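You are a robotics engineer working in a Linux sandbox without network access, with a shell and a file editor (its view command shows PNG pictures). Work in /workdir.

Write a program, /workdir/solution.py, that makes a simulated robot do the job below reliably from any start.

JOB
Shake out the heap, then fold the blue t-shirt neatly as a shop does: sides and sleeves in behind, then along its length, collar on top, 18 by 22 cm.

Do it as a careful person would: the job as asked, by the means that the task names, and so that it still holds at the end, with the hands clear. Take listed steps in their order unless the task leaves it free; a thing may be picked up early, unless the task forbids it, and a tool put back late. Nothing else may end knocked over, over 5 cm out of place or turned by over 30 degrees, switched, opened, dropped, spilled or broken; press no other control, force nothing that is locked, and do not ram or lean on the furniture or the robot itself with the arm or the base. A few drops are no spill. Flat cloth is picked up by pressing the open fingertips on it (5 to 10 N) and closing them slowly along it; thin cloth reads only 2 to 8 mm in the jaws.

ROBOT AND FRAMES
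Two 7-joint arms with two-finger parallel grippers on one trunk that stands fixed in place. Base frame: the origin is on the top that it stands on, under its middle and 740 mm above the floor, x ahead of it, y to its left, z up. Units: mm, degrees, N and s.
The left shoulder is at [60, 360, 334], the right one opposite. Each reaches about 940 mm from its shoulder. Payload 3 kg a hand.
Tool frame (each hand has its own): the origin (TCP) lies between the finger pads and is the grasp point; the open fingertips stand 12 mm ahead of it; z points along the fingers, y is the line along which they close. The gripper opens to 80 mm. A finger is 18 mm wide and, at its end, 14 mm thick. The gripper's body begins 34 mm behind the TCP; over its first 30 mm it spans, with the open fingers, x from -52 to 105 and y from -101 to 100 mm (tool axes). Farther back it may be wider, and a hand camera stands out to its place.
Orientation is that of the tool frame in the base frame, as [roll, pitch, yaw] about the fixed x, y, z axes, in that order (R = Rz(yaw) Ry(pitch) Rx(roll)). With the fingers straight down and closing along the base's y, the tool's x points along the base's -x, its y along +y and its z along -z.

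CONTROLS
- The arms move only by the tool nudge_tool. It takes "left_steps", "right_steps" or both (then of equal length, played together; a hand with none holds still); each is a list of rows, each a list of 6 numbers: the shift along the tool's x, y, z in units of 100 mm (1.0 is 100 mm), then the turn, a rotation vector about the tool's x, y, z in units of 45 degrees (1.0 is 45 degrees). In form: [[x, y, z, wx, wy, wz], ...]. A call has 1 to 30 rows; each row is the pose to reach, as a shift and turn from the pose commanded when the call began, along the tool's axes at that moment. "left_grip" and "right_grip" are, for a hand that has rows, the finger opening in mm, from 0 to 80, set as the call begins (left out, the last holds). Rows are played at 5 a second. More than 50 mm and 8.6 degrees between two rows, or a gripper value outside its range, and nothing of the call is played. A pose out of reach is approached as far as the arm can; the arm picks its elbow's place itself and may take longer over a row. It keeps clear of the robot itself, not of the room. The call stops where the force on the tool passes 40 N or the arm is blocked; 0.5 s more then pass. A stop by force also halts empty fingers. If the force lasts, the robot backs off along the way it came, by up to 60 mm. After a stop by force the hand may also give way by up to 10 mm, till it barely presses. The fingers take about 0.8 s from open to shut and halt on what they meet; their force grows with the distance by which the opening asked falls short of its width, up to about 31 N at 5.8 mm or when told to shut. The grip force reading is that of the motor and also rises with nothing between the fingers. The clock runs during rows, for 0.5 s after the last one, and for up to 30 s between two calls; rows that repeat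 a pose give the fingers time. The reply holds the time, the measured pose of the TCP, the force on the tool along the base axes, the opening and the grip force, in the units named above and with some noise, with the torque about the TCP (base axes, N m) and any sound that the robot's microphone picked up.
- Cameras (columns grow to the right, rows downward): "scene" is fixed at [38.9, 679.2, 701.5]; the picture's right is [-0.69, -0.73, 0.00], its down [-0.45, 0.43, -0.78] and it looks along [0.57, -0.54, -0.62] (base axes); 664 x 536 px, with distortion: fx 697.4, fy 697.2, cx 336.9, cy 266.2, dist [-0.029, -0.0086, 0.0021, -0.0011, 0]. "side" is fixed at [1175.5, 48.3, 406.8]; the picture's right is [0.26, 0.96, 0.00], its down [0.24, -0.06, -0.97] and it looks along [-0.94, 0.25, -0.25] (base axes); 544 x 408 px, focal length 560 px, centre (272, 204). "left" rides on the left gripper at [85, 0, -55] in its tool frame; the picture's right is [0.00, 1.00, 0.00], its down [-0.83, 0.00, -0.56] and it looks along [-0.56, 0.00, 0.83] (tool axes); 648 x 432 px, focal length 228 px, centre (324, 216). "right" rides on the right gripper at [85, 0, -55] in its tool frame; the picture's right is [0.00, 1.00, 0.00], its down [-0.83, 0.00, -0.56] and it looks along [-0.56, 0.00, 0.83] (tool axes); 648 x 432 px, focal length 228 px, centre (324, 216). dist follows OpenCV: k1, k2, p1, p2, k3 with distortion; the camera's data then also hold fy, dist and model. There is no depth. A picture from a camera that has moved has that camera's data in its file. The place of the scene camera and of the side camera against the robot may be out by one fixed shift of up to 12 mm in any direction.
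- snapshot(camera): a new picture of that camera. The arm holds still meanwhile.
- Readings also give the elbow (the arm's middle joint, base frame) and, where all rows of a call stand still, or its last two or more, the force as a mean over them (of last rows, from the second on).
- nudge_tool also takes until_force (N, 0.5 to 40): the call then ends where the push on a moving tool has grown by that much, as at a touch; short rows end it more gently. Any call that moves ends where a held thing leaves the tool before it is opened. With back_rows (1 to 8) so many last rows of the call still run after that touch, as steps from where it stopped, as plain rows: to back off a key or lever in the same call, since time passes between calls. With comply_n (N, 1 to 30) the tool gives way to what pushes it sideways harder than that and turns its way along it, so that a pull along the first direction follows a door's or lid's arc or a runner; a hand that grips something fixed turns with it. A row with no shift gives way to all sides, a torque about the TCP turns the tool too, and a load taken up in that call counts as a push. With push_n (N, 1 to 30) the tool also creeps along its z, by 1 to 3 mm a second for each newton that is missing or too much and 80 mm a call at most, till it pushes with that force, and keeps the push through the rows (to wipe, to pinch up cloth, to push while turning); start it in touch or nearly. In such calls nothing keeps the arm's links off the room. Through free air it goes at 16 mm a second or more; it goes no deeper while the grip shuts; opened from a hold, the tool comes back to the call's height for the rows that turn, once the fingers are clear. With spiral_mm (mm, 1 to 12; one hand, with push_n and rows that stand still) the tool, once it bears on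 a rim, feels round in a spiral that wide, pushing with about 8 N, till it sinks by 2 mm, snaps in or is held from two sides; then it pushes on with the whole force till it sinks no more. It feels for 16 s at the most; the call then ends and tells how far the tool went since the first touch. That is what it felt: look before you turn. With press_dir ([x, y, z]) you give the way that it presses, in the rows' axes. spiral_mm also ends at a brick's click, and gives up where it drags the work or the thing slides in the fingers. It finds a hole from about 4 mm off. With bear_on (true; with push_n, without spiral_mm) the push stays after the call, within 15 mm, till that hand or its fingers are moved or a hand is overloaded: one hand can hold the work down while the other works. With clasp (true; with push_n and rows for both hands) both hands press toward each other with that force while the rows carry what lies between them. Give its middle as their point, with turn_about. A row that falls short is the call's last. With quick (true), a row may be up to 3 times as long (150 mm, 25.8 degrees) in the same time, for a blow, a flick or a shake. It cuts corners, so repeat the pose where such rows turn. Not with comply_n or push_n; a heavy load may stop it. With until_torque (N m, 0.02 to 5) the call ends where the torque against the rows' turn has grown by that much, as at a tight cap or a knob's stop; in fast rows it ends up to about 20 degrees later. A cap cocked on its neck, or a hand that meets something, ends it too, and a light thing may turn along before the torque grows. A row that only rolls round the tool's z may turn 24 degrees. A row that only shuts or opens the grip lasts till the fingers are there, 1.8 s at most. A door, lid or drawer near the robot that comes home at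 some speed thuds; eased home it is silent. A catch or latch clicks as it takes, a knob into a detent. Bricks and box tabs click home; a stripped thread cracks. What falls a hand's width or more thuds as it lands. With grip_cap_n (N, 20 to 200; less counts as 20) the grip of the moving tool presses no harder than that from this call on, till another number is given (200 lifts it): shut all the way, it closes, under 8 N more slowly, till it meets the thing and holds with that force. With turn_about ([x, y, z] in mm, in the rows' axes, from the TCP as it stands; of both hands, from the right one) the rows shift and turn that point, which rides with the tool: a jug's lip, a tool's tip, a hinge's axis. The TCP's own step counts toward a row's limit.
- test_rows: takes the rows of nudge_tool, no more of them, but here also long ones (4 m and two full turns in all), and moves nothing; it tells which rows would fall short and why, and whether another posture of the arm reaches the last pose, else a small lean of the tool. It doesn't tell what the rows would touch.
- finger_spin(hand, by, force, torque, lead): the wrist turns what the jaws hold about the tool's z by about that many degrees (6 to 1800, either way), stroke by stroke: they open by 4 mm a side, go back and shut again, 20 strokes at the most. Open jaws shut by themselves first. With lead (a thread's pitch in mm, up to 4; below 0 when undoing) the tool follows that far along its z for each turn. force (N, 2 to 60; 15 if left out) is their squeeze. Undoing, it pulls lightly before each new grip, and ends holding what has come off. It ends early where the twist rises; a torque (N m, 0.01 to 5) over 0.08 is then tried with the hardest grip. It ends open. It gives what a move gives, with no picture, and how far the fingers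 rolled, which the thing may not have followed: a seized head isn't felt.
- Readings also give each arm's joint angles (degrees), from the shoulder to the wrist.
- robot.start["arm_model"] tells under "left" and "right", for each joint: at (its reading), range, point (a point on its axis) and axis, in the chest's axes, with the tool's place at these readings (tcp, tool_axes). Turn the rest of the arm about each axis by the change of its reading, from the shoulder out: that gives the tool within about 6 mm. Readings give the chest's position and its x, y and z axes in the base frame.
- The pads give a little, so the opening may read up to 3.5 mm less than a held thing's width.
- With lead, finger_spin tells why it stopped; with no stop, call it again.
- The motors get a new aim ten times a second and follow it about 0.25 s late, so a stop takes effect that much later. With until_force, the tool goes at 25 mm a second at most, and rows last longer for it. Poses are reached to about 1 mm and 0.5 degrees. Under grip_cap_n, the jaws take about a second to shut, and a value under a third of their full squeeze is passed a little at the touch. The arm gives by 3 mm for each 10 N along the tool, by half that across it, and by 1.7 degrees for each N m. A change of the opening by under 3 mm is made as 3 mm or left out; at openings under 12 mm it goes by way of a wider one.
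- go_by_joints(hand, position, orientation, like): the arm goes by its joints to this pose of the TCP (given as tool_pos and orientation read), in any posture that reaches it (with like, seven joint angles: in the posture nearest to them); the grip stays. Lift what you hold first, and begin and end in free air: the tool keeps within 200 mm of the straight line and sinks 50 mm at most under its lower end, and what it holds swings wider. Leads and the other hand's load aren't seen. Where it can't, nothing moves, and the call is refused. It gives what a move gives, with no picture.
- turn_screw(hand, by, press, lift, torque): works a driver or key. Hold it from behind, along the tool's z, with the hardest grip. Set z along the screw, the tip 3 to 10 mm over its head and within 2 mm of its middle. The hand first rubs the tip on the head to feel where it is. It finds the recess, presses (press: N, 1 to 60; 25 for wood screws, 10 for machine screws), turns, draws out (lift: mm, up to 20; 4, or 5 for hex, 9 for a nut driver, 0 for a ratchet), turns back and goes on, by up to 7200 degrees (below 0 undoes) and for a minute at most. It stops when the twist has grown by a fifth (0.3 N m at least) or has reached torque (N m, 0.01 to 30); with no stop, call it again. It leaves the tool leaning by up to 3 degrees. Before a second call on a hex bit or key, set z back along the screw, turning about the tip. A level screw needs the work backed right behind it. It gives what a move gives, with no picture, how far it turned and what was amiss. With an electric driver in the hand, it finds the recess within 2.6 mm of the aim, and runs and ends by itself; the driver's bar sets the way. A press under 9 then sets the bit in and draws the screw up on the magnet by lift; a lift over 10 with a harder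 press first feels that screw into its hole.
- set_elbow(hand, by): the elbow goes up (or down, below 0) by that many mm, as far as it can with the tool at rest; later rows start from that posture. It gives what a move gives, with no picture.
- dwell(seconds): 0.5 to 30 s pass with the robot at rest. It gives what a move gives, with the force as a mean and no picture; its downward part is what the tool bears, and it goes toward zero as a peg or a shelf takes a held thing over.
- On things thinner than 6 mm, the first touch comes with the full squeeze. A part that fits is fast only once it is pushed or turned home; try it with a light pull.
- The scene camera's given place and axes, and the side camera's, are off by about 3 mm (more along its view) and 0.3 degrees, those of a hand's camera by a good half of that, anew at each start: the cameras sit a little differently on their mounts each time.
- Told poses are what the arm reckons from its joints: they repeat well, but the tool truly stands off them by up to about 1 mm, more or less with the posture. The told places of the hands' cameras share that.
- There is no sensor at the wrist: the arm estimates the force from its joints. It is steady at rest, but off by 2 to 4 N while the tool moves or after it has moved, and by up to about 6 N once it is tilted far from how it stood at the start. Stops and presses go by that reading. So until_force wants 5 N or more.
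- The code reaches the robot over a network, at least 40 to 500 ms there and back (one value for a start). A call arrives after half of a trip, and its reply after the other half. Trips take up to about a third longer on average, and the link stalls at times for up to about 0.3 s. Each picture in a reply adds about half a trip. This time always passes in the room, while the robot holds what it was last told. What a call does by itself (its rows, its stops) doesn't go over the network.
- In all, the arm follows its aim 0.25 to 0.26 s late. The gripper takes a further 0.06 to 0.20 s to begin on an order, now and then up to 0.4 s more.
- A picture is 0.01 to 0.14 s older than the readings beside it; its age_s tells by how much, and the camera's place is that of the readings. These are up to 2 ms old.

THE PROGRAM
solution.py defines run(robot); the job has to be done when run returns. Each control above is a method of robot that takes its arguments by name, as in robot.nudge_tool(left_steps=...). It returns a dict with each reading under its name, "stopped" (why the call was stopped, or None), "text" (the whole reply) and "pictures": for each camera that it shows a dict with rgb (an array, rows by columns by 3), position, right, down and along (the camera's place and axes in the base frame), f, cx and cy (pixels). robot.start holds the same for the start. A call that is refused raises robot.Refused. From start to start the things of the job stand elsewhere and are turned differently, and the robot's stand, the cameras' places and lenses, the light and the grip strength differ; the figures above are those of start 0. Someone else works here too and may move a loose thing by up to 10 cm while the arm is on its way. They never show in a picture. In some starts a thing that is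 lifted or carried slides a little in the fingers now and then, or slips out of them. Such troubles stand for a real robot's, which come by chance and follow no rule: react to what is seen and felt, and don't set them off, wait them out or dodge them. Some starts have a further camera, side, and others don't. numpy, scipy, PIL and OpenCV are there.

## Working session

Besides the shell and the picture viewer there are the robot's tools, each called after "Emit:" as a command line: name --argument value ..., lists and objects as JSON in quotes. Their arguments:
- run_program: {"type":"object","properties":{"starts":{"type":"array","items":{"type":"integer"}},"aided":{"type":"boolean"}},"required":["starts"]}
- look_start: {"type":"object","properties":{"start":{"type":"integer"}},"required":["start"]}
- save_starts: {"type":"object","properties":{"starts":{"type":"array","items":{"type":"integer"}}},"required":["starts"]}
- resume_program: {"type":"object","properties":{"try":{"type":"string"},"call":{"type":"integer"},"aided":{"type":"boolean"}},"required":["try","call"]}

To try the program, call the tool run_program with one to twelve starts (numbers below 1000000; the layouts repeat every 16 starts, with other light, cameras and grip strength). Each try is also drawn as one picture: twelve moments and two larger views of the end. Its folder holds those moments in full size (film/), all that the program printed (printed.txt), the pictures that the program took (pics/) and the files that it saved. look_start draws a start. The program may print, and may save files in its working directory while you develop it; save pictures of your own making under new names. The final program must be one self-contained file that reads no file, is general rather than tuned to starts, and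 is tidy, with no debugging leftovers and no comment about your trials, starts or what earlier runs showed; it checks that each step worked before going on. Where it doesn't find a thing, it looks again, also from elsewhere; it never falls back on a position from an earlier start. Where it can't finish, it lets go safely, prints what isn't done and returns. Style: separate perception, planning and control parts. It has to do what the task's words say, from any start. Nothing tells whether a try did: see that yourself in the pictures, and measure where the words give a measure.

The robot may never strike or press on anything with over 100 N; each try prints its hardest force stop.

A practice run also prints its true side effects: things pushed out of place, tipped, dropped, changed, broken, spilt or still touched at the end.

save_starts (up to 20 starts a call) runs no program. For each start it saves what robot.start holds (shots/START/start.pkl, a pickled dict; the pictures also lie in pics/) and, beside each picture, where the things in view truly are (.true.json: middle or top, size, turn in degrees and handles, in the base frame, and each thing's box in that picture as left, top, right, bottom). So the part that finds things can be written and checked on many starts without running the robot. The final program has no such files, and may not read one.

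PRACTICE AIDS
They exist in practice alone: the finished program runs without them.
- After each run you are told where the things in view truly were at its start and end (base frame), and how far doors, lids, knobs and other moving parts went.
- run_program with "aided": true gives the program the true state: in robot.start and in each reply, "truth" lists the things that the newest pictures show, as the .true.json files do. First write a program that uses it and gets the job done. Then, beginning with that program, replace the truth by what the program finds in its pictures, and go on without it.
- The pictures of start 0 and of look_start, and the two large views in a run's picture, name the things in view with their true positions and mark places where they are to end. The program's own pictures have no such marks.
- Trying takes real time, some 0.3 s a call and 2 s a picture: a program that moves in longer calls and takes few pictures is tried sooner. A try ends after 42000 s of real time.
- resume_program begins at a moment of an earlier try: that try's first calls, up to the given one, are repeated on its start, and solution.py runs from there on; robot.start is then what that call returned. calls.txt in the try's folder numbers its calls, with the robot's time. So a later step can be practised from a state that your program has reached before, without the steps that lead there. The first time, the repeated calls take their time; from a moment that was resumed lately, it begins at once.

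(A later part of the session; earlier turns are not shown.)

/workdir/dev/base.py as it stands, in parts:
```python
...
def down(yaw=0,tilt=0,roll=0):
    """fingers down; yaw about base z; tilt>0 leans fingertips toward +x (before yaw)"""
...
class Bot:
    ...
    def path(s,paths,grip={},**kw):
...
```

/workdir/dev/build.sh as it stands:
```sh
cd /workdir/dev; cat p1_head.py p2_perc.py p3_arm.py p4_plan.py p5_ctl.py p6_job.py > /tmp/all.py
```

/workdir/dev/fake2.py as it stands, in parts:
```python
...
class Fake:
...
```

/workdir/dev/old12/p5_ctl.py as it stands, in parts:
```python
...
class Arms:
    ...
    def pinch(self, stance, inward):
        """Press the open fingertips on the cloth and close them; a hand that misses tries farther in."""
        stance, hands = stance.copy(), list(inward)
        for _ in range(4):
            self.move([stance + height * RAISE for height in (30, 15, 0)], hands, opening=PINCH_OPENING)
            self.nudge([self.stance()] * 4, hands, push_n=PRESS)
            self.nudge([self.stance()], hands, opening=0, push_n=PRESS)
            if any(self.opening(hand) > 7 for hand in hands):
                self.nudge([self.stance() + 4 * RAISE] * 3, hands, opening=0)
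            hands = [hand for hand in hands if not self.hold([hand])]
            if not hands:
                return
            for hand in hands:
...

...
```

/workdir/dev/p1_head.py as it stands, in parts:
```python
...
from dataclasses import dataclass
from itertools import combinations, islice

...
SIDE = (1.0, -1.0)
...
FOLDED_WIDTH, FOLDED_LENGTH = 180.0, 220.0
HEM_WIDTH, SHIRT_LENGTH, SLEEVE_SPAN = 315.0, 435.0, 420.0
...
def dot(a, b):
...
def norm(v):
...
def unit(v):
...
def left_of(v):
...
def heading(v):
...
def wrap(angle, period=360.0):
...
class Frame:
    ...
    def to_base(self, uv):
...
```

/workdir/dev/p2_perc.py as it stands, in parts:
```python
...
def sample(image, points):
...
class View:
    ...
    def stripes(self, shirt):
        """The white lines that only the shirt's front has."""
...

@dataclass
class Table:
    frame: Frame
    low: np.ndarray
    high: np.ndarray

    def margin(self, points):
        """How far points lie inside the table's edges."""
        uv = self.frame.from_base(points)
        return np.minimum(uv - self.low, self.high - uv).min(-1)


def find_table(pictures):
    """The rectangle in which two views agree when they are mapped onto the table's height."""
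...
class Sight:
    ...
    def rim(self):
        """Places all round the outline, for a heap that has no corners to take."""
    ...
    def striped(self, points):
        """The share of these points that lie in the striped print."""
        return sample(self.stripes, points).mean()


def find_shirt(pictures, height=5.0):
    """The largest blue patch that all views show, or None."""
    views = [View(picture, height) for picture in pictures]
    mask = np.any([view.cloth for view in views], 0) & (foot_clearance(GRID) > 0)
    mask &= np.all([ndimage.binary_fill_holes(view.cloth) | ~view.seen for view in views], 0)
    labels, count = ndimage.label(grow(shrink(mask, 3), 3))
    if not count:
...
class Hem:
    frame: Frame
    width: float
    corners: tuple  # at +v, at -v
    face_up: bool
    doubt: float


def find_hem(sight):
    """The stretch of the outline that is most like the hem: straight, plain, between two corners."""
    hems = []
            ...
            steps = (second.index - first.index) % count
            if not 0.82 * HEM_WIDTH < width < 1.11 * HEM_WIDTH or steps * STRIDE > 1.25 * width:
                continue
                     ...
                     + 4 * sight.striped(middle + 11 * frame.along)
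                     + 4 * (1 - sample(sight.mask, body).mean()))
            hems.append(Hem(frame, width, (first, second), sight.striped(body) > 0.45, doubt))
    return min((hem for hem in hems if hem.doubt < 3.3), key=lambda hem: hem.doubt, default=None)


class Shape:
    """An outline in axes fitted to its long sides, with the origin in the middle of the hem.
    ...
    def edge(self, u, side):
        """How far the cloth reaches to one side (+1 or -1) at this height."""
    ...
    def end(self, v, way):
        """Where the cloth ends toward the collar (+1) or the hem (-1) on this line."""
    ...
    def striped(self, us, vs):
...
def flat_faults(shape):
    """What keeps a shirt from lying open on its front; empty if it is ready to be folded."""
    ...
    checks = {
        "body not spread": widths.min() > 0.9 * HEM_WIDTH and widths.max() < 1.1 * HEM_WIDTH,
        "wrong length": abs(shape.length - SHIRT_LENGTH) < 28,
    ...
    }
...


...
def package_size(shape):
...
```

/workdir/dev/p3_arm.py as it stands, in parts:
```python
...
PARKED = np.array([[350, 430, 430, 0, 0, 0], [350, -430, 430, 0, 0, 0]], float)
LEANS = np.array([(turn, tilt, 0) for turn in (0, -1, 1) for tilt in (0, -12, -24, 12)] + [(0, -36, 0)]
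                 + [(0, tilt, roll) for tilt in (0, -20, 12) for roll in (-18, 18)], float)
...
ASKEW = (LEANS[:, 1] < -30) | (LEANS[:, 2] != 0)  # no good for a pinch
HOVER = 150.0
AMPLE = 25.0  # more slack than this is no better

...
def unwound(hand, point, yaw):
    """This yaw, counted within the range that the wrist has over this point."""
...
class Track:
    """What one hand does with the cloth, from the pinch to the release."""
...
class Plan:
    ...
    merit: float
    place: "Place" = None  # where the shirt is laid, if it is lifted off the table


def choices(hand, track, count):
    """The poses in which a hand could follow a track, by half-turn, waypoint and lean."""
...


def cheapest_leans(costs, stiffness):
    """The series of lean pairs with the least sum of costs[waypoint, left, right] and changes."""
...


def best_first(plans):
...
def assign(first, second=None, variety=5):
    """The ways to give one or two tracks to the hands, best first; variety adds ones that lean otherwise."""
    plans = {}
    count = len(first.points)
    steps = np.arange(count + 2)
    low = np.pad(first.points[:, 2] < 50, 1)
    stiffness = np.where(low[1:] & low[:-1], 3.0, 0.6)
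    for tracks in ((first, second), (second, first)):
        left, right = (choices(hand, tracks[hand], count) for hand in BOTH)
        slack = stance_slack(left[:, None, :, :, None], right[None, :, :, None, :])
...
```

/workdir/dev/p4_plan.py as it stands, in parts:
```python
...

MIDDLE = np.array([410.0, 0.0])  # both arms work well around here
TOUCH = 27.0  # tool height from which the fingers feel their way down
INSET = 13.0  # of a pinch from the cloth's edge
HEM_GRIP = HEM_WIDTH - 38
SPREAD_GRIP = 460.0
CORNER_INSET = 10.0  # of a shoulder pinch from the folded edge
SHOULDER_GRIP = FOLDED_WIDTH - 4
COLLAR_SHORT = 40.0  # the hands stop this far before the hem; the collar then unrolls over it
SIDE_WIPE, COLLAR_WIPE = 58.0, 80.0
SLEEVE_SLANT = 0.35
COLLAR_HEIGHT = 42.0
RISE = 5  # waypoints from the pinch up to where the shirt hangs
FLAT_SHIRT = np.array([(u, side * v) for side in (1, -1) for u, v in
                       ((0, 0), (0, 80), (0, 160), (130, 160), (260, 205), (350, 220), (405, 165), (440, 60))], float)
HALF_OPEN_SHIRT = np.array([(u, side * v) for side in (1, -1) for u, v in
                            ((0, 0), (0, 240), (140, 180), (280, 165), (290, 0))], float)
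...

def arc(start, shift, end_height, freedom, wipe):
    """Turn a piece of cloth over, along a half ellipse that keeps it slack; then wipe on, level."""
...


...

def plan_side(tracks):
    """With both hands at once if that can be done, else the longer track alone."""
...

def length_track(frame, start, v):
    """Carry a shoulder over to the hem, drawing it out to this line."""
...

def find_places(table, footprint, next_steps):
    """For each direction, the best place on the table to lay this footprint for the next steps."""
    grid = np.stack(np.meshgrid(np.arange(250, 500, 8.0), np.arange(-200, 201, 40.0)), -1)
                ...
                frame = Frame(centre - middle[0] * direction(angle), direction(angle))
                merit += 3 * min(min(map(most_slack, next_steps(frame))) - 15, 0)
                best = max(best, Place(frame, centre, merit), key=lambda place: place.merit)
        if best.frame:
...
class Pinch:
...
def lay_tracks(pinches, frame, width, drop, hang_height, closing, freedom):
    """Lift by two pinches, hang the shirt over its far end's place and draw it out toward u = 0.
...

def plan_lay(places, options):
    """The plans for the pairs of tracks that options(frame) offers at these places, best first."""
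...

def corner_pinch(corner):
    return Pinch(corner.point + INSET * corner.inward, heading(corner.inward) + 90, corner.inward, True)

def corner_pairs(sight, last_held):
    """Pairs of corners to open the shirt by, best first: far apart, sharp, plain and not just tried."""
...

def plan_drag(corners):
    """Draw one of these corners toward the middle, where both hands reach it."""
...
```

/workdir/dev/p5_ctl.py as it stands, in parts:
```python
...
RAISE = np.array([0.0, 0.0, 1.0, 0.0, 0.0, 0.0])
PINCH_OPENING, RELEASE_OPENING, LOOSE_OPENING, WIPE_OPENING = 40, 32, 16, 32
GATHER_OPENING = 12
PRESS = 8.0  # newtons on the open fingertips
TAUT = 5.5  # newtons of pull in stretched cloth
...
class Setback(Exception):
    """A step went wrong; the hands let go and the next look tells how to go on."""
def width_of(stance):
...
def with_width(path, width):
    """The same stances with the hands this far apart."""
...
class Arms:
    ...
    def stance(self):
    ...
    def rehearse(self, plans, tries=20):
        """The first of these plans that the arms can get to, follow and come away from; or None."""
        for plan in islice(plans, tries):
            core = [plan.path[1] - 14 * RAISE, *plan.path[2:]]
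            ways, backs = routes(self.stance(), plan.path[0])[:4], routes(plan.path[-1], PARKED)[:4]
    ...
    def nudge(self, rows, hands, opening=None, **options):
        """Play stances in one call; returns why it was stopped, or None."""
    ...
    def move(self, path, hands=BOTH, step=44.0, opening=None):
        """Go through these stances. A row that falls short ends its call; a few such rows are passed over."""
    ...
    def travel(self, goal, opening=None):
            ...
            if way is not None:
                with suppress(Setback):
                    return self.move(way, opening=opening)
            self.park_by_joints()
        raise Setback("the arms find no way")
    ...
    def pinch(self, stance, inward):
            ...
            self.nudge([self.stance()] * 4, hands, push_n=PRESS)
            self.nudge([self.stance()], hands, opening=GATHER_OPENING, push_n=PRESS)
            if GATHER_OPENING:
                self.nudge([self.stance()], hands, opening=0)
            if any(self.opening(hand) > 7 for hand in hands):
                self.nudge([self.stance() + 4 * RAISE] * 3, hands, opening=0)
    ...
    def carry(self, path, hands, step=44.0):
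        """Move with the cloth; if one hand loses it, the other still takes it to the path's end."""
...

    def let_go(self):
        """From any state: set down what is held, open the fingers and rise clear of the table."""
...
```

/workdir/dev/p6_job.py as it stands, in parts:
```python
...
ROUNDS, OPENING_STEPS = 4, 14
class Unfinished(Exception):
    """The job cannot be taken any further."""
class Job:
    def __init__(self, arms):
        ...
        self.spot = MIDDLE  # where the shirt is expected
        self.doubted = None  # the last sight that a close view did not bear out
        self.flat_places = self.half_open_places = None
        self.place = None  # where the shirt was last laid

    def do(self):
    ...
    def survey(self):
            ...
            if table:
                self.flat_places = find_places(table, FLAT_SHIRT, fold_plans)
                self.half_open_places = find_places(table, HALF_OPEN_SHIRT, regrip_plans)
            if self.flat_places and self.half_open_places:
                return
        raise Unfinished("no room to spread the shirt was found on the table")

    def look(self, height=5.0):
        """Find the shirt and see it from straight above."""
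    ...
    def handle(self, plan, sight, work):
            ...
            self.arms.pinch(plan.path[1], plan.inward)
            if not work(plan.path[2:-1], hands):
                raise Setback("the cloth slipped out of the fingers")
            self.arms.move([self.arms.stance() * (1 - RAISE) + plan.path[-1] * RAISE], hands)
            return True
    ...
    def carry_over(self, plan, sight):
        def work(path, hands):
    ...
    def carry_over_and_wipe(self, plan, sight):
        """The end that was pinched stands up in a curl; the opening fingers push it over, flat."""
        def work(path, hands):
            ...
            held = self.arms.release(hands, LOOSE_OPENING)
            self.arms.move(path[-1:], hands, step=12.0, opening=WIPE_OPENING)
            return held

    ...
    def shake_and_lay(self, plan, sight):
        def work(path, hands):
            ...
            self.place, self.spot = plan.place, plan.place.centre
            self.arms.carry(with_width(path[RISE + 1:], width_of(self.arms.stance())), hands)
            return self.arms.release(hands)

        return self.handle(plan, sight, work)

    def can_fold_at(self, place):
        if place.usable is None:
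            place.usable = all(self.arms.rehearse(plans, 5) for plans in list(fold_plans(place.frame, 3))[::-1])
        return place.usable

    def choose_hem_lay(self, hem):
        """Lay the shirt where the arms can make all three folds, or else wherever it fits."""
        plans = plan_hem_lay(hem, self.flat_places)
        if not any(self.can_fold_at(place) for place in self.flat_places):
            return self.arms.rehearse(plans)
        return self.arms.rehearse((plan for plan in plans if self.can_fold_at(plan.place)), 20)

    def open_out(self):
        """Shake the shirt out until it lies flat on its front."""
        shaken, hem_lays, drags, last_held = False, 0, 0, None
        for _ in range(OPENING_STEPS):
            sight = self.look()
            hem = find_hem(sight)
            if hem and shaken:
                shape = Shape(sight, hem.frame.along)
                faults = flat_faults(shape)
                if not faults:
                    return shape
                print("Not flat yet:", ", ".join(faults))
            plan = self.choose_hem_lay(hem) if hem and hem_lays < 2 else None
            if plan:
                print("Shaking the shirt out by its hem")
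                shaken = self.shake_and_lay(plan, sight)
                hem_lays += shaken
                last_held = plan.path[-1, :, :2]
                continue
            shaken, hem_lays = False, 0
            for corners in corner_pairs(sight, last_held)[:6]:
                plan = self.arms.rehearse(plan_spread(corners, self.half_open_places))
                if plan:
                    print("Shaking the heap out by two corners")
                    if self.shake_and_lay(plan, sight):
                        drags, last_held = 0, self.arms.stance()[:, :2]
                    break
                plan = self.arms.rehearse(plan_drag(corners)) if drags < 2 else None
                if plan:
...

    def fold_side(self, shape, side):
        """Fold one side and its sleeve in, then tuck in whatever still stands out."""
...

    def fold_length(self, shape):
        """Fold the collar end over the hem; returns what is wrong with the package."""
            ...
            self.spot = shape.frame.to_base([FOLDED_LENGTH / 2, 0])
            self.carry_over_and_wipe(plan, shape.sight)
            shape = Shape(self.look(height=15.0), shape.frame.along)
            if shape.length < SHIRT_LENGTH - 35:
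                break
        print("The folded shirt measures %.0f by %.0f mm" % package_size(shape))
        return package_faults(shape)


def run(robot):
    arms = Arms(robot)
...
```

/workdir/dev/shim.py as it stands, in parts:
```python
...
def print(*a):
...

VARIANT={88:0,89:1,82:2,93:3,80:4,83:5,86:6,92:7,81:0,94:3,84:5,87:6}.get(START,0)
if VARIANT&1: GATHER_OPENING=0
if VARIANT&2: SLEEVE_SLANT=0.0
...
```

```bash
cd /workdir/dev; cat > ed.py <<'E'
def sub(f,a,b):
    s=open(f).read(); assert s.count(a)==1,(f,a,s.count(a)); open(f,'w').write(s.replace(a,b))
def between(f,a,b,new):
    s=open(f).read(); i=s.index(a); j=s.index(b,i) if b else len(s); open(f,'w').write(s[:i]+new+s[j:])
E
python - <<'E'
from ed import *
f='p5_ctl.py'
sub(f,"\nGATHER_OPENING = 12","")
sub(f,'''            self.nudge([self.stance()], hands, opening=GATHER_OPENING, push_n=PRESS)
            if GATHER_OPENING:
                self.nudge([self.stance()], hands, opening=0)
''','''            self.nudge([self.stance()], hands, opening=0, push_n=PRESS)
''')
sub(f,"PINCH_OPENING, RELEASE_OPENING, LOOSE_OPENING, WIPE_OPENING = 40, 32, 16, 32","PINCH_OPENING, RELEASE_OPENING, LOOSE_OPENING, STROKE_OPENING = 40, 32, 16, 70")
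sub(f,"core = [plan.path[1] - 14 * RAISE, *plan.path[2:]]","core = [plan.path[1] - 14 * RAISE, *plan.path[2:]]")
sub(f,'''    def let_go(self):''','''    def withdraw(self, path, hands):
        """Come away from the cloth as a path's last two stances do, from where the hands really are."""
        away = path[-2:].copy()
        away[..., :2] += self.stance()[:, :2] - path[-3, :, :2]
        try:
            self.move(away, hands)
        except Setback:
            self.let_go()

    def let_go(self):''')

f='p3_arm.py'
sub(f,"HOVER = 150.0\n","HOVER, CLEAR = 150.0, 90.0  # tool heights before and just after the work on the cloth\nMIDDLE = np.array([410.0, 0.0])  # both arms work well around here\n")
sub(f,'''@dataclass
class Plan:
    path: np.ndarray  # hover, pinch, the way with the cloth, retreat
''','''@dataclass
class Place:
    """Where the shirt is to be laid."""
    frame: Frame
    centre: np.ndarray
    merit: float
    usable: bool = None  # known once the next steps have been rehearsed there


@dataclass
class Plan:
    path: np.ndarray  # hover, pinch, the way with the cloth, two stances of retreat
''')
sub(f,'''    place: "Place" = None  # where the shirt is laid, if it is lifted off the table
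''','''    place: Place = None
''')
between(f,"def choices(","def cheapest_leans",'''def choices(hand, track, count, retreat):
    """The poses in which a hand could follow a track, by half-turn, waypoint and lean."""
    poses = np.zeros((2, count, len(LEANS), 6))
    if track is None:
        return poses + PARKED[hand]
    points, closing = np.pad(track.points, ((1, 2), (0, 0)), "edge"), np.pad(track.closing, (1, 2), "edge")
    points[[0, -2, -1], 2] = HOVER, CLEAR, HOVER
    points[-1, :2] += retreat
    first = unwound(hand, points[0], closing[0] + np.array([-90.0, 90.0]))
    poses[..., :3] = points[:, None]
    poses[..., 3] = np.add.outer(first, closing - closing[0])[..., None] + track.freedom * LEANS[:, 0]
    poses[..., 4:] = LEANS[:, 1:]
    return poses


''')
sub(f,'''    count = len(first.points)
    steps = np.arange(count + 2)
    low = np.pad(first.points[:, 2] < 50, 1)
    stiffness = np.where(low[1:] & low[:-1], 3.0, 0.6)
''','''    low = np.r_[False, first.points[:, 2] < 50, True, False]
    steps = np.arange(len(low))
    stiffness = np.where(low[1:] & low[:-1], 3.0, 0.6)
    home = MIDDLE - np.mean([track.points[-1, :2] for track in (first, second) if track], 0)
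    retreat = unit(home) * min(norm(home), 70.0)
''')
sub(f,"choices(hand, tracks[hand], count)","choices(hand, tracks[hand], len(steps), retreat)")

f='p4_plan.py'
sub(f,"MIDDLE = np.array([410.0, 0.0])  # both arms work well around here\n","")
sub(f,'''SLEEVE_SLANT = 0.35
COLLAR_HEIGHT = 42.0
''','''ROLL_LIFT = 45.0  # the collar end is rolled over this low, so that the sleeves cannot drop out
''')
between(f,"def arc(","def plan_side",'''def arc(start, shift, end_height, lift, freedom, wipe):
    """Turn a piece of cloth over along a half ellipse, flattened at this lift; then wipe on, level."""
    angles = np.radians(np.arange(0, 181, 30))
    ground = np.vstack([start + np.outer(1 - np.cos(angles), shift) / 2, start + shift + wipe * unit(shift)])
    heights = np.linspace(TOUCH, end_height, len(angles)) + np.minimum(0.4 * norm(shift) * np.sin(angles), lift)
    points = np.column_stack([ground, np.append(heights, end_height)])
    return Track(points, np.full(len(points), heading(shift)), freedom, unit(shift))


def side_track(frame, side, u, reach):
    """Fold in the edge that reaches out this far at u; the cloth gathered in the pinch shortens the way."""
    overhang = reach - FOLDED_WIDTH / 2
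    gathered = np.interp(u, (100, 300), (22, 30))
    travel = 2 * np.interp(overhang, (0, 25, 55, 200), (0, 20, 55 - gathered, 200 - gathered))
    return arc(frame.to_base([u, side * (reach - INSET)]), -side * travel * frame.across, 30.0, 100.0, 20.0, SIDE_WIPE)


def side_tracks(shape, side):
    """For the hem's corner and for the sleeve: a track for whatever still stands out there on this side."""
    limit = FOLDED_WIDTH / 2 + 14
    beyond = shape.points[side * shape.points[:, 1] > limit]
    tracks = []
    for part, aim in ((beyond[beyond[:, 0] < 200], HEM_PINCH), (beyond[beyond[:, 0] >= 200], SLEEVE_PINCH)):
        if len(part) > 2:
            reach = side * part[:, 1]
            whole_flap = reach.max() > FOLDED_WIDTH / 2 + 47
            u = max(part[(reach - 0.5 * whole_flap * np.abs(part[:, 0] - aim)).argmax(), 0], HEM_PINCH)
            tracks.append(side_track(shape.frame, side, u, max(shape.edge(u, side), limit)))
    return tracks


''')
sub(f,"HEM_GRIP = HEM_WIDTH - 38\n","HEM_PINCH, SLEEVE_PINCH = 16.0, 335.0  # where along the shirt a side is taken\nHEM_GRIP = HEM_WIDTH - 38\n")
between(f,"def length_track(","def find_places",'''def length_track(frame, start, side, wipe):
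    """Carry a shoulder over to the hem, drawing it out to the full width on the way."""
    track = arc(frame.to_base(start), (COLLAR_SHORT - start[0]) * frame.along, 42.0, ROLL_LIFT, 15.0, wipe)
    share = np.minimum(np.arange(len(track.points)) / 2, 1)
    track.points[:, :2] += np.outer(share, (side * SHOULDER_GRIP / 2 - start[1]) * frame.across)
    return track


def plan_length(shape):
    """Both shoulders are taken at the very corners, so that the folded edges stay where they are."""
    lines = [side * (shape.edge(shape.length - 45, side) - CORNER_INSET) for side in SIDE]
    u = np.mean([max(shape.end(v, 1), shape.length - 25) for v in lines]) - INSET
    for wipe in (COLLAR_WIPE, COLLAR_WIPE / 3):
        yield from assign(*[length_track(shape.frame, (u, v), side, wipe) for v, side in zip(lines, SIDE)], 12)[:35]


def plan_stroke(frame):
    """Stroke the collar flat, toward the hem, with one wide open hand."""
    points = np.array([np.append(frame.to_base([u, 0]), z) for u, z in ((115, 60), (85, 44), (30, 38), (-45, 32))])
    return assign(Track(points, np.full(len(points), heading(frame.across)), 15.0, -frame.along))


def fold_plans(frame, variety=1):
    """The plans for each of the three folds of a shirt that lies flat here, the hardest first."""
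    yield assign(*[length_track(frame, (SHIRT_LENGTH - 32, side * 75), side, COLLAR_WIPE) for side in SIDE], variety)
    for side in SIDE:
        yield assign(side_track(frame, side, HEM_PINCH, HEM_WIDTH / 2),
                     side_track(frame, side, SLEEVE_PINCH, SLEEVE_SPAN / 2), variety)


def fold_merit(frame):
    """How well the arms could fold a shirt that lies flat here; zero at best."""
    slack = min(max((plan.slack for plan in plans), default=-40.0) for plans in fold_plans(frame))
    return 3 * min(slack - 15, 0)


def regrip_merit(frame, flat_places):
    """How well the arms could take the hem of a shirt that lies half open here and lay it flat; zero at best."""
    hem = Frame(frame.to_base([265, 0]), -frame.along)
    plans = plan_hem_lay(hem, hem.to_base([(0, side * HEM_WIDTH / 2) for side in SIDE]), flat_places[:8], 1)
    return (plans[0].merit - flat_places[0].merit) / 2 if plans else -100.0


''')
sub(f,'''def find_places(table, footprint, next_steps):
    """For each direction, the best place on the table to lay this footprint for the next steps."""''','''def find_places(table, footprint, next_merit):
    """For each direction, the best place on the table to lay this footprint for the next steps."""''')
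sub(f,"merit += 3 * min(min(map(most_slack, next_steps(frame))) - 15, 0)\n                best = max(best, Place(frame, centre, merit), key","best = max(best, Place(frame, centre, merit + next_merit(frame)), key")
between(f,"def plan_lay(","def corner_pinch",'''def plan_lay(places, orders, make_tracks, variety):
    """The plans for laying the shirt at these places with the pinches in these orders, best first."""
    plans = []
    for place, pinches in product(places, orders):
        turn = abs(wrap(heading(place.frame.across) - heading(pinches[0].point - pinches[1].point)))
        for plan in assign(*make_tracks(pinches, place.frame), variety) if turn < 140 else []:
            plan.merit += place.merit - turn / 10
            plan.place = place
            plans.append(plan)
    return best_first(plans)


def plan_hem_lay(hem_frame, corners, places, variety=2):
    """Lay the shirt flat by the corners of its hem, the same side up as it lies now."""
    def make_tracks(pinches, frame):
        return lay_tracks(pinches, frame, HEM_GRIP, SHIRT_LENGTH, 560.0, 0.0, 20.0)

    inwards = [hem_frame.along - side * hem_frame.across for side in SIDE]
    order = [Pinch(corner + INSET * inward, heading(hem_frame.across), unit(inward), False)
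             for corner, inward in zip(corners, inwards)]
    return plan_lay(places, [order], make_tracks, variety)


''')
between(f,"def corner_pairs(","def plan_drag",'''def corner_pairs(corners, last_held):
    """Pairs of corners to open the shirt by, best first: far apart, sharp, plain and not just tried."""
    pairs = []
    for pair in combinations(corners, 2):
        points = np.array([corner.point for corner in pair])
        distance = norm(points[0] - points[1])
        merit = min(distance, 450) + sum(min(corner.turn, 100) - 120 * corner.striped for corner in pair)
        if near(points, last_held):
            merit -= 400
        if distance > 150:
            pairs.append((merit, pair))
    return [pair for _, pair in sorted(pairs, key=lambda entry: -entry[0])]


def plan_spread(sight, corners, places):
    """Open the shirt by two corners; if it is plain to see which side is up, the front goes down."""
    def make_tracks(pinches, frame):
        width = max(norm(pinches[0].point - pinches[1].point), SPREAD_GRIP)
        return lay_tracks(pinches, frame, width, 290.0, 450.0, 90.0, 30.0)

    first, second = (corner_pinch(corner) for corner in corners)
    if dot(left_of(first.point - second.point), sight.centre - first.point) > 0:
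        first, second = second, first
    orders = {"back": [(first, second)], "front": [(second, first)], None: [(first, second), (second, first)]}
    return plan_lay(places, orders[sight.face()], make_tracks, 2)


''')
f='p1_head.py'
sub(f,"combinations, islice","combinations, islice, product")
sub(f,'''@dataclass
class Frame:''','''def near(points, others):
    """Does each of these points lie close to one of the others?"""
    return others is not None and norm(np.asarray(points)[:, None] - others).min(-1).max() < 70


@dataclass
class Frame:''')
f='p2_perc.py'
sub(f,'''        return sample(self.stripes, points).mean()
''','''        return sample(self.stripes, points).mean()

    def face(self):
        """Which side is up, "front" or "back"; None for a heap or a shirt that shows both."""
        share = self.stripes[self.mask].mean()
        if self.area < 65000 or 0.25 < share < 0.45:
            return None
        return "front" if share >= 0.45 else "back"
''')
sub(f,'''    width: float
    corners: tuple  # at +v, at -v
''','''    corners: tuple  # the points at +v and at -v
''')
sub(f,"def find_hem(sight):","def find_hem(sight, expected=None):")
sub(f,"0.82 * HEM_WIDTH < width","0.78 * HEM_WIDTH < width")
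sub(f,'''                     + 4 * (1 - sample(sight.mask, body).mean()))
            hems.append(Hem(frame, width, (first, second), sight.striped(body) > 0.45, doubt))''','''                     + 4 * (1 - sample(sight.mask, body).mean())
                     - 2 * near([first.point, second.point], expected))
            hems.append(Hem(frame, (first.point, second.point), sight.striped(body) > 0.45, doubt))''')
sub(f,"widths.min() > 0.9 * HEM_WIDTH and","widths[4:].min() > 0.9 * HEM_WIDTH and")

f='p6_job.py'
sub(f,'''                self.flat_places = find_places(table, FLAT_SHIRT, fold_plans)
                self.half_open_places = find_places(table, HALF_OPEN_SHIRT, regrip_plans)
            if self.flat_places and self.half_open_places:
''','''                self.flat_places = find_places(table, FLAT_SHIRT, fold_merit)
            if self.flat_places:
                self.half_open_places = find_places(table, HALF_OPEN_SHIRT, self.regrip_merit)
            if self.half_open_places:
''')
sub(f,'''    def look(self''','''    def regrip_merit(self, frame):
        return regrip_merit(frame, self.flat_places)

    def look(self''')
sub(f,"work(plan.path[2:-1], hands)","work(plan.path[2:-2], hands)")
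sub(f,"self.arms.move([self.arms.stance() * (1 - RAISE) + plan.path[-1] * RAISE], hands)","self.arms.withdraw(plan.path, hands)")
sub(f,"            self.arms.move(path[-1:], hands, step=12.0, opening=WIPE_OPENING)\n","            with suppress(Setback):\n                self.arms.move(path[-1:], hands, step=12.0, opening=RELEASE_OPENING)\n")
sub(f,'''            self.arms.carry(with_width(path[RISE + 1:], width_of(self.arms.stance())), hands)
''','''            self.arms.carry(with_width(path[RISE + 1:], width_of(self.arms.stance())), hands)
            self.last_held = self.arms.stance()[:, :2]
''')
sub(f,"        self.place = None  # where the shirt was last laid\n","        self.place = self.last_held = None  # where the shirt was last laid, and where it was let go\n")
between(f,"    def can_fold_at(","    def fold_side(",'''    def can_fold_at(self, place):
        if place.usable is None:
            place.usable = all(self.arms.rehearse(plans, 5) for plans in fold_plans(place.frame, 3))
        return place.usable

    def choose_hem_lay(self, hem):
        """Lay the shirt where the arms can make all three folds, or else wherever it fits."""
        plans = plan_hem_lay(hem.frame, hem.corners, self.flat_places)
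        if any(self.can_fold_at(place) for place in self.flat_places):
            plans = (plan for plan in plans if self.can_fold_at(plan.place))
        plan = self.arms.rehearse(plans)
        if not plan and self.place:
            self.place.merit -= 60
        return plan

    def loosen(self, sight, hem):
        """Shake the shirt out by two corners (its sleeves, if the hem is known), or get it ready for that."""
        corners = [corner for corner in sight.corners if not (hem and near([corner.point], hem.corners))]
        for pair in corner_pairs(corners, None if hem else self.last_held)[:6]:
            plan = self.arms.rehearse(plan_spread(sight, pair, self.half_open_places))
            if plan:
                print("Shaking the shirt out by two corners")
                self.drags *= not self.shake_and_lay(plan, sight)
                return
            plan = self.arms.rehearse(plan_drag(pair)) if self.drags < 2 else None
            if plan:
                print("Drawing a corner within reach of both hands")
                self.drags += self.carry_over(plan, sight)
                return
        plan = self.arms.rehearse(plan_drag(sight.rim()))
        if not plan:
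            raise Unfinished("the shirt is out of reach")
        print("Drawing the heap apart")
        self.carry_over(plan, sight)

    def open_out(self):
        """Shake the shirt out until it lies flat on its front."""
        shaken, hem_lays = False, 0
        for _ in range(OPENING_STEPS):
            sight = self.look()
            hem = find_hem(sight, self.last_held if shaken else None)
            if hem and shaken:
                shape = Shape(sight, hem.frame.along)
                faults = flat_faults(shape)
                if not faults:
                    return shape
                print("Not flat yet:", ", ".join(faults))
            plan = self.choose_hem_lay(hem) if hem and not hem.face_up and hem_lays < 2 else None
            if plan:
                print("Shaking the shirt out by its hem")
                shaken = self.shake_and_lay(plan, sight)
                hem_lays += shaken
            else:
                shaken, hem_lays = False, 0
                self.loosen(sight, hem)
        raise Unfinished("the shirt could not be laid flat")

    def choose_fold(self, plans):
        """A fold that the arms can make; a place that allows none is not used again."""
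        plan = self.arms.rehearse(plans, 70)
        if not plan:
            self.place.usable = False
            raise Setback("the fold is out of reach")
        return plan

''')
sub(f,"        self.doubted = None  # the last sight that a close view did not bear out\n","        self.doubted = None  # the last sight that a close view did not bear out\n        self.drags = 0  # corners drawn since the shirt was last shaken\n")
sub(f,'''            self.carry_over_and_wipe(plan, shape.sight)
            shape = Shape(self.look(height=15.0), shape.frame.along)
            if shape.length < SHIRT_LENGTH - 35:
                break
''','''            self.carry_over_and_wipe(plan, shape.sight)
            frame = shape.frame
            shape = Shape(self.look(height=15.0), shape.frame.along)
            if shape.length < SHIRT_LENGTH - 35:
                break
        print("The folded shirt measures %.0f by %.0f mm" % package_size(shape))
        self.stroke(frame)
        shape = Shape(self.look(height=15.0), shape.frame.along)
''')
sub(f,'''    def fold_length(self''','''    def stroke(self, frame):
        plan = self.arms.rehearse(plan_stroke(frame))
        if plan:
            print("Smoothing the collar")
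            self.arms.travel(plan.path[0], STROKE_OPENING)
            self.arms.move(plan.path[1:2], list(plan.inward))
            self.arms.move(plan.path[2:-2], list(plan.inward), step=12.0)
            self.arms.withdraw(plan.path, list(plan.inward))

    def fold_length(self''')
s=open('shim.py').read(); open('shim.py','w').write(s[:s.index('\nVARIANT=')])
E
sh build.sh; cat > pl.py <<'E'
import sys,time; sys.path.insert(0,'/tmp'); from all import *
from fake2 import Fake
I=lambda v:str(np.round(v).astype(int).tolist()).replace(' ','')
for n in sys.argv[1:]:
    T=Fake(int(n)).table; T=Table(T.frame,T.low+10,T.high-10); t=time.time()
    F=find_places(T,FLAT_SHIRT,fold_merit); t1=time.time()
    H=find_places(T,HALF_OPEN_SHIRT,lambda f:regrip_merit(f,F))
    print('== table',n,round(t1-t),round(time.time()-t1))
    print(' flat',*['%d:%s:%d'%(heading(p.frame.along),I(p.centre),p.merit) for p in F])
    print(' half',*['%d:%s:%d'%(heading(p.frame.along),I(p.centre),p.merit) for p in H])
    for p in H[:3]:
        hem=Frame(p.frame.to_base([265,0]),-p.frame.along); P=plan_hem_lay(hem,hem.to_base([(0,157),(0,-157)]),F,1)
        seen={}
        for q in P: seen.setdefault(round(heading(q.place.frame.along)),(round(q.slack),round(q.merit)))
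        print('   from',round(heading(p.frame.along)),seen)
E
python pl.py 9 13 5 8 2 12
```

```text
== table 9 17 49
 flat -179:[306,0]:-54 113:[298,80]:-60 91:[306,40]:-60 -111:[298,-80]:-68 -21:[298,-120]:-71 -89:[306,-40]:-78 23:[290,120]:-92 -66:[274,0]:-103 158:[274,-80]:-111 68:[274,0]:-112 -44:[282,-200]:-115 -134:[274,80]:-116 136:[274,-160]:-130 1:[306,0]:-131 46:[282,-40]:-140 -156:[274,80]:-149
 half 1:[386,0]:-15 -21:[338,0]:-20 23:[338,0]:-20 -44:[314,0]:-26 -66:[322,40]:-29 68:[322,-40]:-29 46:[322,0]:-30 91:[290,40]:-34 -179:[386,0]:-35 -89:[290,-40]:-37 -156:[306,-40]:-40 -134:[250,120]:-44 -111:[250,-80]:-45 136:[258,-120]:-47 158:[298,40]:-51 113:[250,80]:-55
   from 1 {-179: (21, -82), 114: (27, -105), -112: (22, -116), 91: (1, -144), 158: (22, -151), -89: (-4, -172), -156: (31, -189), -134: (-13, -231), 46: (-28, -338)}
   from -22 {-179: (21, -84), 114: (27, -101), -112: (22, -119), 91: (1, -140), 158: (22, -149), -89: (-4, -175), -156: (20, -191), 136: (9, -218), 68: (-9, -230), -134: (-13, -233), -66: (-21, -265), 46: (-27, -321)}
   from 24 {-179: (21, -84), 114: (27, -107), -112: (22, -113), 91: (1, -146), 158: (22, -154), -89: (-4, -169), -134: (21, -176), -156: (24, -187), -66: (-2, -206), 136: (0, -241), 68: (-15, -258)}
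== table 13 23 67
 flat -90:[362,-40]:-17 90:[362,40]:-17 180:[362,0]:-30 -112:[346,-80]:-42 112:[346,80]:-42 67:[322,0]:-67 -67:[322,0]:-67 135:[306,-80]:-73 -135:[306,80]:-73 -45:[338,-80]:-84 45:[338,80]:-84 -22:[346,-120]:-85 22:[346,120]:-85 0:[362,0]:-94 -157:[314,80]:-112 157:[314,-80]:-112
 half 0:[410,0]:-18 -22:[394,0]:-21 22:[394,0]:-21 45:[370,-40]:-27 -45:[370,40]:-27 67:[378,0]:-31 -67:[378,0]:-31 90:[338,-40]:-34 -90:[338,40]:-34 157:[354,0]:-42 -157:[354,0]:-42 135:[306,-120]:-43 -135:[306,120]:-43 180:[410,0]:-47 -112:[306,200]:-49 112:[306,-200]:-49
   from 0 {180: (44, -54), -112: (27, -85), 112: (27, -85), -90: (-5, -114), 90: (-5, -114), 135: (11, -137), -135: (11, -137), -158: (20, -148), 158: (20, -148)}
   from -22 {180: (44, -57), 112: (27, -82), -112: (27, -88), 90: (-5, -112), -90: (-5, -117), 135: (23, -133), -135: (11, -140), 158: (20, -147), -158: (20, -151), 68: (-23, -223), -67: (-21, -229), 45: (-19, -245)}
   from 23 {180: (44, -57), -112: (27, -82), 112: (27, -88), -90: (-5, -112), 90: (-5, -117), -135: (23, -134), 135: (11, -140), -158: (20, -147), 158: (20, -151), -67: (-23, -223), 68: (-21, -229), -45: (-19, -245)}
== table 5 10 56
 flat 90:[410,0]:0 180:[410,0]:0 -90:[410,0]:0 112:[394,0]:-1 -112:[394,0]:-1 67:[378,0]:-2 -67:[378,0]:-2 135:[362,0]:-4 -135:[362,0]:-4 0:[410,-40]:-21 157:[362,-120]:-23 -157:[362,120]:-23 45:[378,40]:-29 -45:[378,-40]:-29 22:[394,160]:-43 -22:[394,-160]:-45
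 half 0:[410,0]:-11 -22:[410,0]:-13 22:[410,0]:-13 45:[410,0]:-15 -45:[410,0]:-15 67:[410,0]:-19 -67:[410,0]:-19 90:[386,0]:-22 -90:[386,0]:-22 157:[402,0]:-25 -157:[402,0]:-25 180:[410,0]:-26 135:[354,0]:-28 -135:[354,0]:-28 112:[354,0]:-29 -112:[354,0]:-29
   from 0 {180: (44, -24), 135: (21, -42), -135: (21, -42), 112: (30, -46), -112: (30, -46), 158: (29, -55), -158: (29, -55), 90: (7, -72), -90: (7, -72)}
   from -22 {180: (44, -27), 135: (21, -40), 112: (30, -44), -135: (21, -46), -112: (30, -50), 158: (29, -54), -158: (29, -59), 90: (7, -69), -90: (7, -75), 68: (-30, -182), -67: (-28, -188), 45: (-24, -201)}
   from 23 {180: (44, -27), -135: (21, -40), -112: (30, -44), 135: (21, -46), 112: (30, -50), -158: (29, -54), 158: (29, -59), -90: (7, -69), 90: (7, -75), -67: (-30, -182), 68: (-28, -188), -45: (-24, -201)}
== table 8 6 51
 flat 67:[410,0]:0 90:[410,0]:0 112:[410,0]:0 135:[410,0]:0 157:[410,0]:0 180:[410,0]:0 -157:[410,0]:0 -135:[410,0]:0 -112:[410,0]:0 -90:[410,0]:0 -67:[410,0]:0 -45:[410,0]:-5 45:[410,0]:-5 0:[410,-40]:-21 22:[410,120]:-54 -22:[410,-120]:-54
 half 0:[410,0]:-11 -22:[410,0]:-12 22:[410,0]:-12 45:[410,0]:-14 -45:[410,0]:-14 67:[410,0]:-17 -67:[410,0]:-17 90:[410,0]:-18 -90:[410,0]:-18 -112:[410,0]:-21 112:[410,0]:-21 -135:[410,0]:-26 135:[410,0]:-26 -157:[410,0]:-28 180:[410,0]:-30 157:[410,0]:-32
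   from 0 {180: (44, -24), 158: (36, -26), -158: (36, -26), 135: (44, -34), -135: (44, -34), 112: (16, -50), -112: (16, -50), 90: (7, -72), -90: (7, -72)}
   from -22 {158: (36, -25), 180: (44, -27), -158: (36, -29), 135: (44, -31), -135: (44, -37), 112: (16, -47), -112: (16, -53), 90: (7, -69), -90: (7, -75), 45: (-27, -183), 23: (-18, -226)}
   from 23 {-158: (36, -25), 180: (44, -27), 158: (36, -29), -135: (44, -31), 135: (44, -37), -112: (16, -47), 112: (16, -53), -90: (7, -69), 90: (7, -75), -45: (-27, -183), -22: (-18, -226)}
== table 2 7 30
 flat 135:[370,120]:-10 -135:[370,120]:-10 45:[370,120]:-38 22:[322,120]:-71 112:[306,120]:-89 -112:[306,120]:-109 -157:[314,80]:-112 -45:[370,120]:-119 67:[274,40]:-121 -67:[346,120]:-129
 half -45:[394,40]:-17 -22:[338,40]:-21 -67:[330,80]:-24 0:[338,80]:-24 22:[354,80]:-26 135:[394,40]:-27 -112:[362,120]:-28 -90:[338,80]:-30 45:[338,120]:-32 -135:[338,120]:-33 112:[322,80]:-40 90:[338,160]:-48 157:[322,80]:-51 67:[330,160]:-52 -157:[250,80]:-79 180:[298,120]:-113
   from -45 {135: (44, -39), -135: (23, -55), 112: (6, -154), -158: (20, -155), 68: (-10, -239), -112: (-24, -278)}
   from -22 {135: (44, -40), -135: (23, -50), -158: (20, -149), 112: (6, -154), -112: (-7, -227), 68: (-10, -251)}
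   from -67 {135: (25, -40), -135: (23, -59), 112: (6, -150), -158: (20, -159), 68: (-10, -230), -112: (-18, -252)}
== table 12 10 44
 flat 136:[410,40]:-3 -134:[410,40]:-3 46:[410,80]:-6 -44:[410,80]:-6 -156:[394,40]:-7 68:[354,0]:-10 -66:[394,40]:-10 113:[378,80]:-25 91:[346,40]:-31 -111:[362,80]:-34 -179:[346,40]:-41 -89:[338,0]:-70 0:[370,40]:-77 23:[402,80]:-101 158:[346,40]:-112 -21:[394,40]:-120
 half -44:[410,0]:-14 -21:[410,0]:-15 23:[394,0]:-15 0:[386,0]:-16 -66:[410,0]:-17 -111:[394,0]:-19 -89:[386,0]:-20 46:[386,40]:-20 136:[410,0]:-21 158:[386,40]:-25 -134:[386,40]:-26 91:[338,40]:-26 113:[402,40]:-27 -179:[338,40]:-29 68:[258,-40]:-30 -156:[370,80]:-38
   from -44 {136: (44, -32), -156: (30, -40), -134: (23, -47), 114: (26, -59), 68: (15, -77), -179: (20, -78), -112: (12, -108), 91: (-1, -116), -89: (11, -143), 158: (33, -144), 24: (6, -194), 1: (-19, -227)}
   from -22 {136: (44, -35), -156: (31, -37), -134: (31, -40), 114: (26, -62), -179: (20, -75), -112: (12, -104), 91: (-1, -118), -89: (11, -139), 158: (27, -140), 68: (-29, -186), -66: (-28, -197), 24: (-20, -262)}
   from 24 {-156: (31, -32), -134: (31, -34), 136: (44, -40), 114: (26, -67), -179: (20, -74), -112: (25, -95), 91: (-1, -123), -89: (11, -133), 158: (27, -144), -44: (-22, -162), -66: (-26, -173), 68: (-26, -185), -22: (-13, -260)}
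```

```bash
cd /workdir/dev; ls; wc -l p*.py; cat build.sh; cat shim.py
```

```text
base.py
base2.py
build.sh
chk.py
draw.py
e1.py
e2.py
e3.py
e4.py
e5.py
e6.py
ed.py
fake.py
fake2.py
fin.py
hems.py
kin.py
lastfold.py
looks.py
old12
old8
p1_head.py
p2_perc.py
p3_arm.py
p4_plan.py
p5_ctl.py
p6_job.py
packs.py
pl.py
r10.py
r9.py
replay.py
res.py
shim.py
show.py
snaps.py
strips.py
t1.py
t2.py
t3.py
t4.py
t5.py
t6.py
tabs.pkl
tips.py
viz.py
   79 p1_head.py
  295 p2_perc.py
  184 p3_arm.py
  232 p4_plan.py
  216 p5_ctl.py
  248 p6_job.py
   30 packs.py
   15 pl.py
 1299 total
cd /workdir/dev; cat p1_head.py p2_perc.py p3_arm.py p4_plan.py p5_ctl.py p6_job.py > /tmp/all.py


import time as _time, os as _os, re as _re, pickle as _pk
_run = run
def _log(*a):
    with open('log.txt','a') as f: _print(*a,file=f)
_print = print
def print(*a):
    _print(*a); _log('##',*a)
class _Spy:
    def __init__(s,robot): s.r=robot; s.start=robot.start; s.Refused=robot.Refused; s.n=0; s.rec=[]; s.tests=[]; s.T={}
    def __getattr__(s,name):
        def call(**k):
            try: r=getattr(s.r,name)(**k)
            except s.Refused as e:
                _log('REFUSED',name,e); raise
            s.n+=1; s.rec.append((name,k,{a:v for a,v in r.items() if a!='pictures'}))
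            if name=='test_rows':
                m=_re.search(r'^(\w)\w+ hand.*?\(row (\d+): ([^;(]*)',r['text'])
                s.tests.append('ok' if not m else m.group(1)+m.group(2)+':'+m.group(3).replace('the arm would meet the ','').replace(' at its end ','').replace(' ','_')[:14]); return r
            if s.tests: _log('   tests',*s.tests); s.tests=[]
            I=lambda v: '' if v is None else str(np.round(v).astype(int).tolist()).replace(' ','')
            T=s.T=(r.get('truth') or [s.T])[0]
            if name=='snapshot': return r
            opt={a:(len(v) if a.endswith('steps') else v) for a,v in k.items()}
            opt=' '.join(f"{a.replace('left_','l').replace('right_','r').replace('steps','')}={v}" for a,v in opt.items())
            a=Arms(s); a.readings=r; S=a.stance()
            st=[f"{h[0].upper()}{I(S[i])} F{I(r[h+'_ft_force'])} g{r[h+'_finger_gap']}" for i,h in enumerate(NAME)]
            extra=' '.join(f'{a}: {v}' for a,v in r.items() if 'short' in a)
            _log(s.n,f"t{r.get('clock')} w{round(_time.time()%100000)}",opt,*st,'STOP '+r['stopped'] if r.get('stopped') else '',extra,'|',I(T.get('own_corners')),I(T.get('neck')),T.get('lies_open'),T.get('top_z'))
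            return r
        return call
START=int((_re.findall(r'start(\d+)',_os.getcwd()) or [0])[-1])
ROUNDS, OPENING_STEPS = 1, 6
def run(robot):
    spy=_Spy(robot)
    try: _run(spy)
    finally:
        _log('END',spy.T); _pk.dump(spy.rec,open('rec.pkl','wb'))
```

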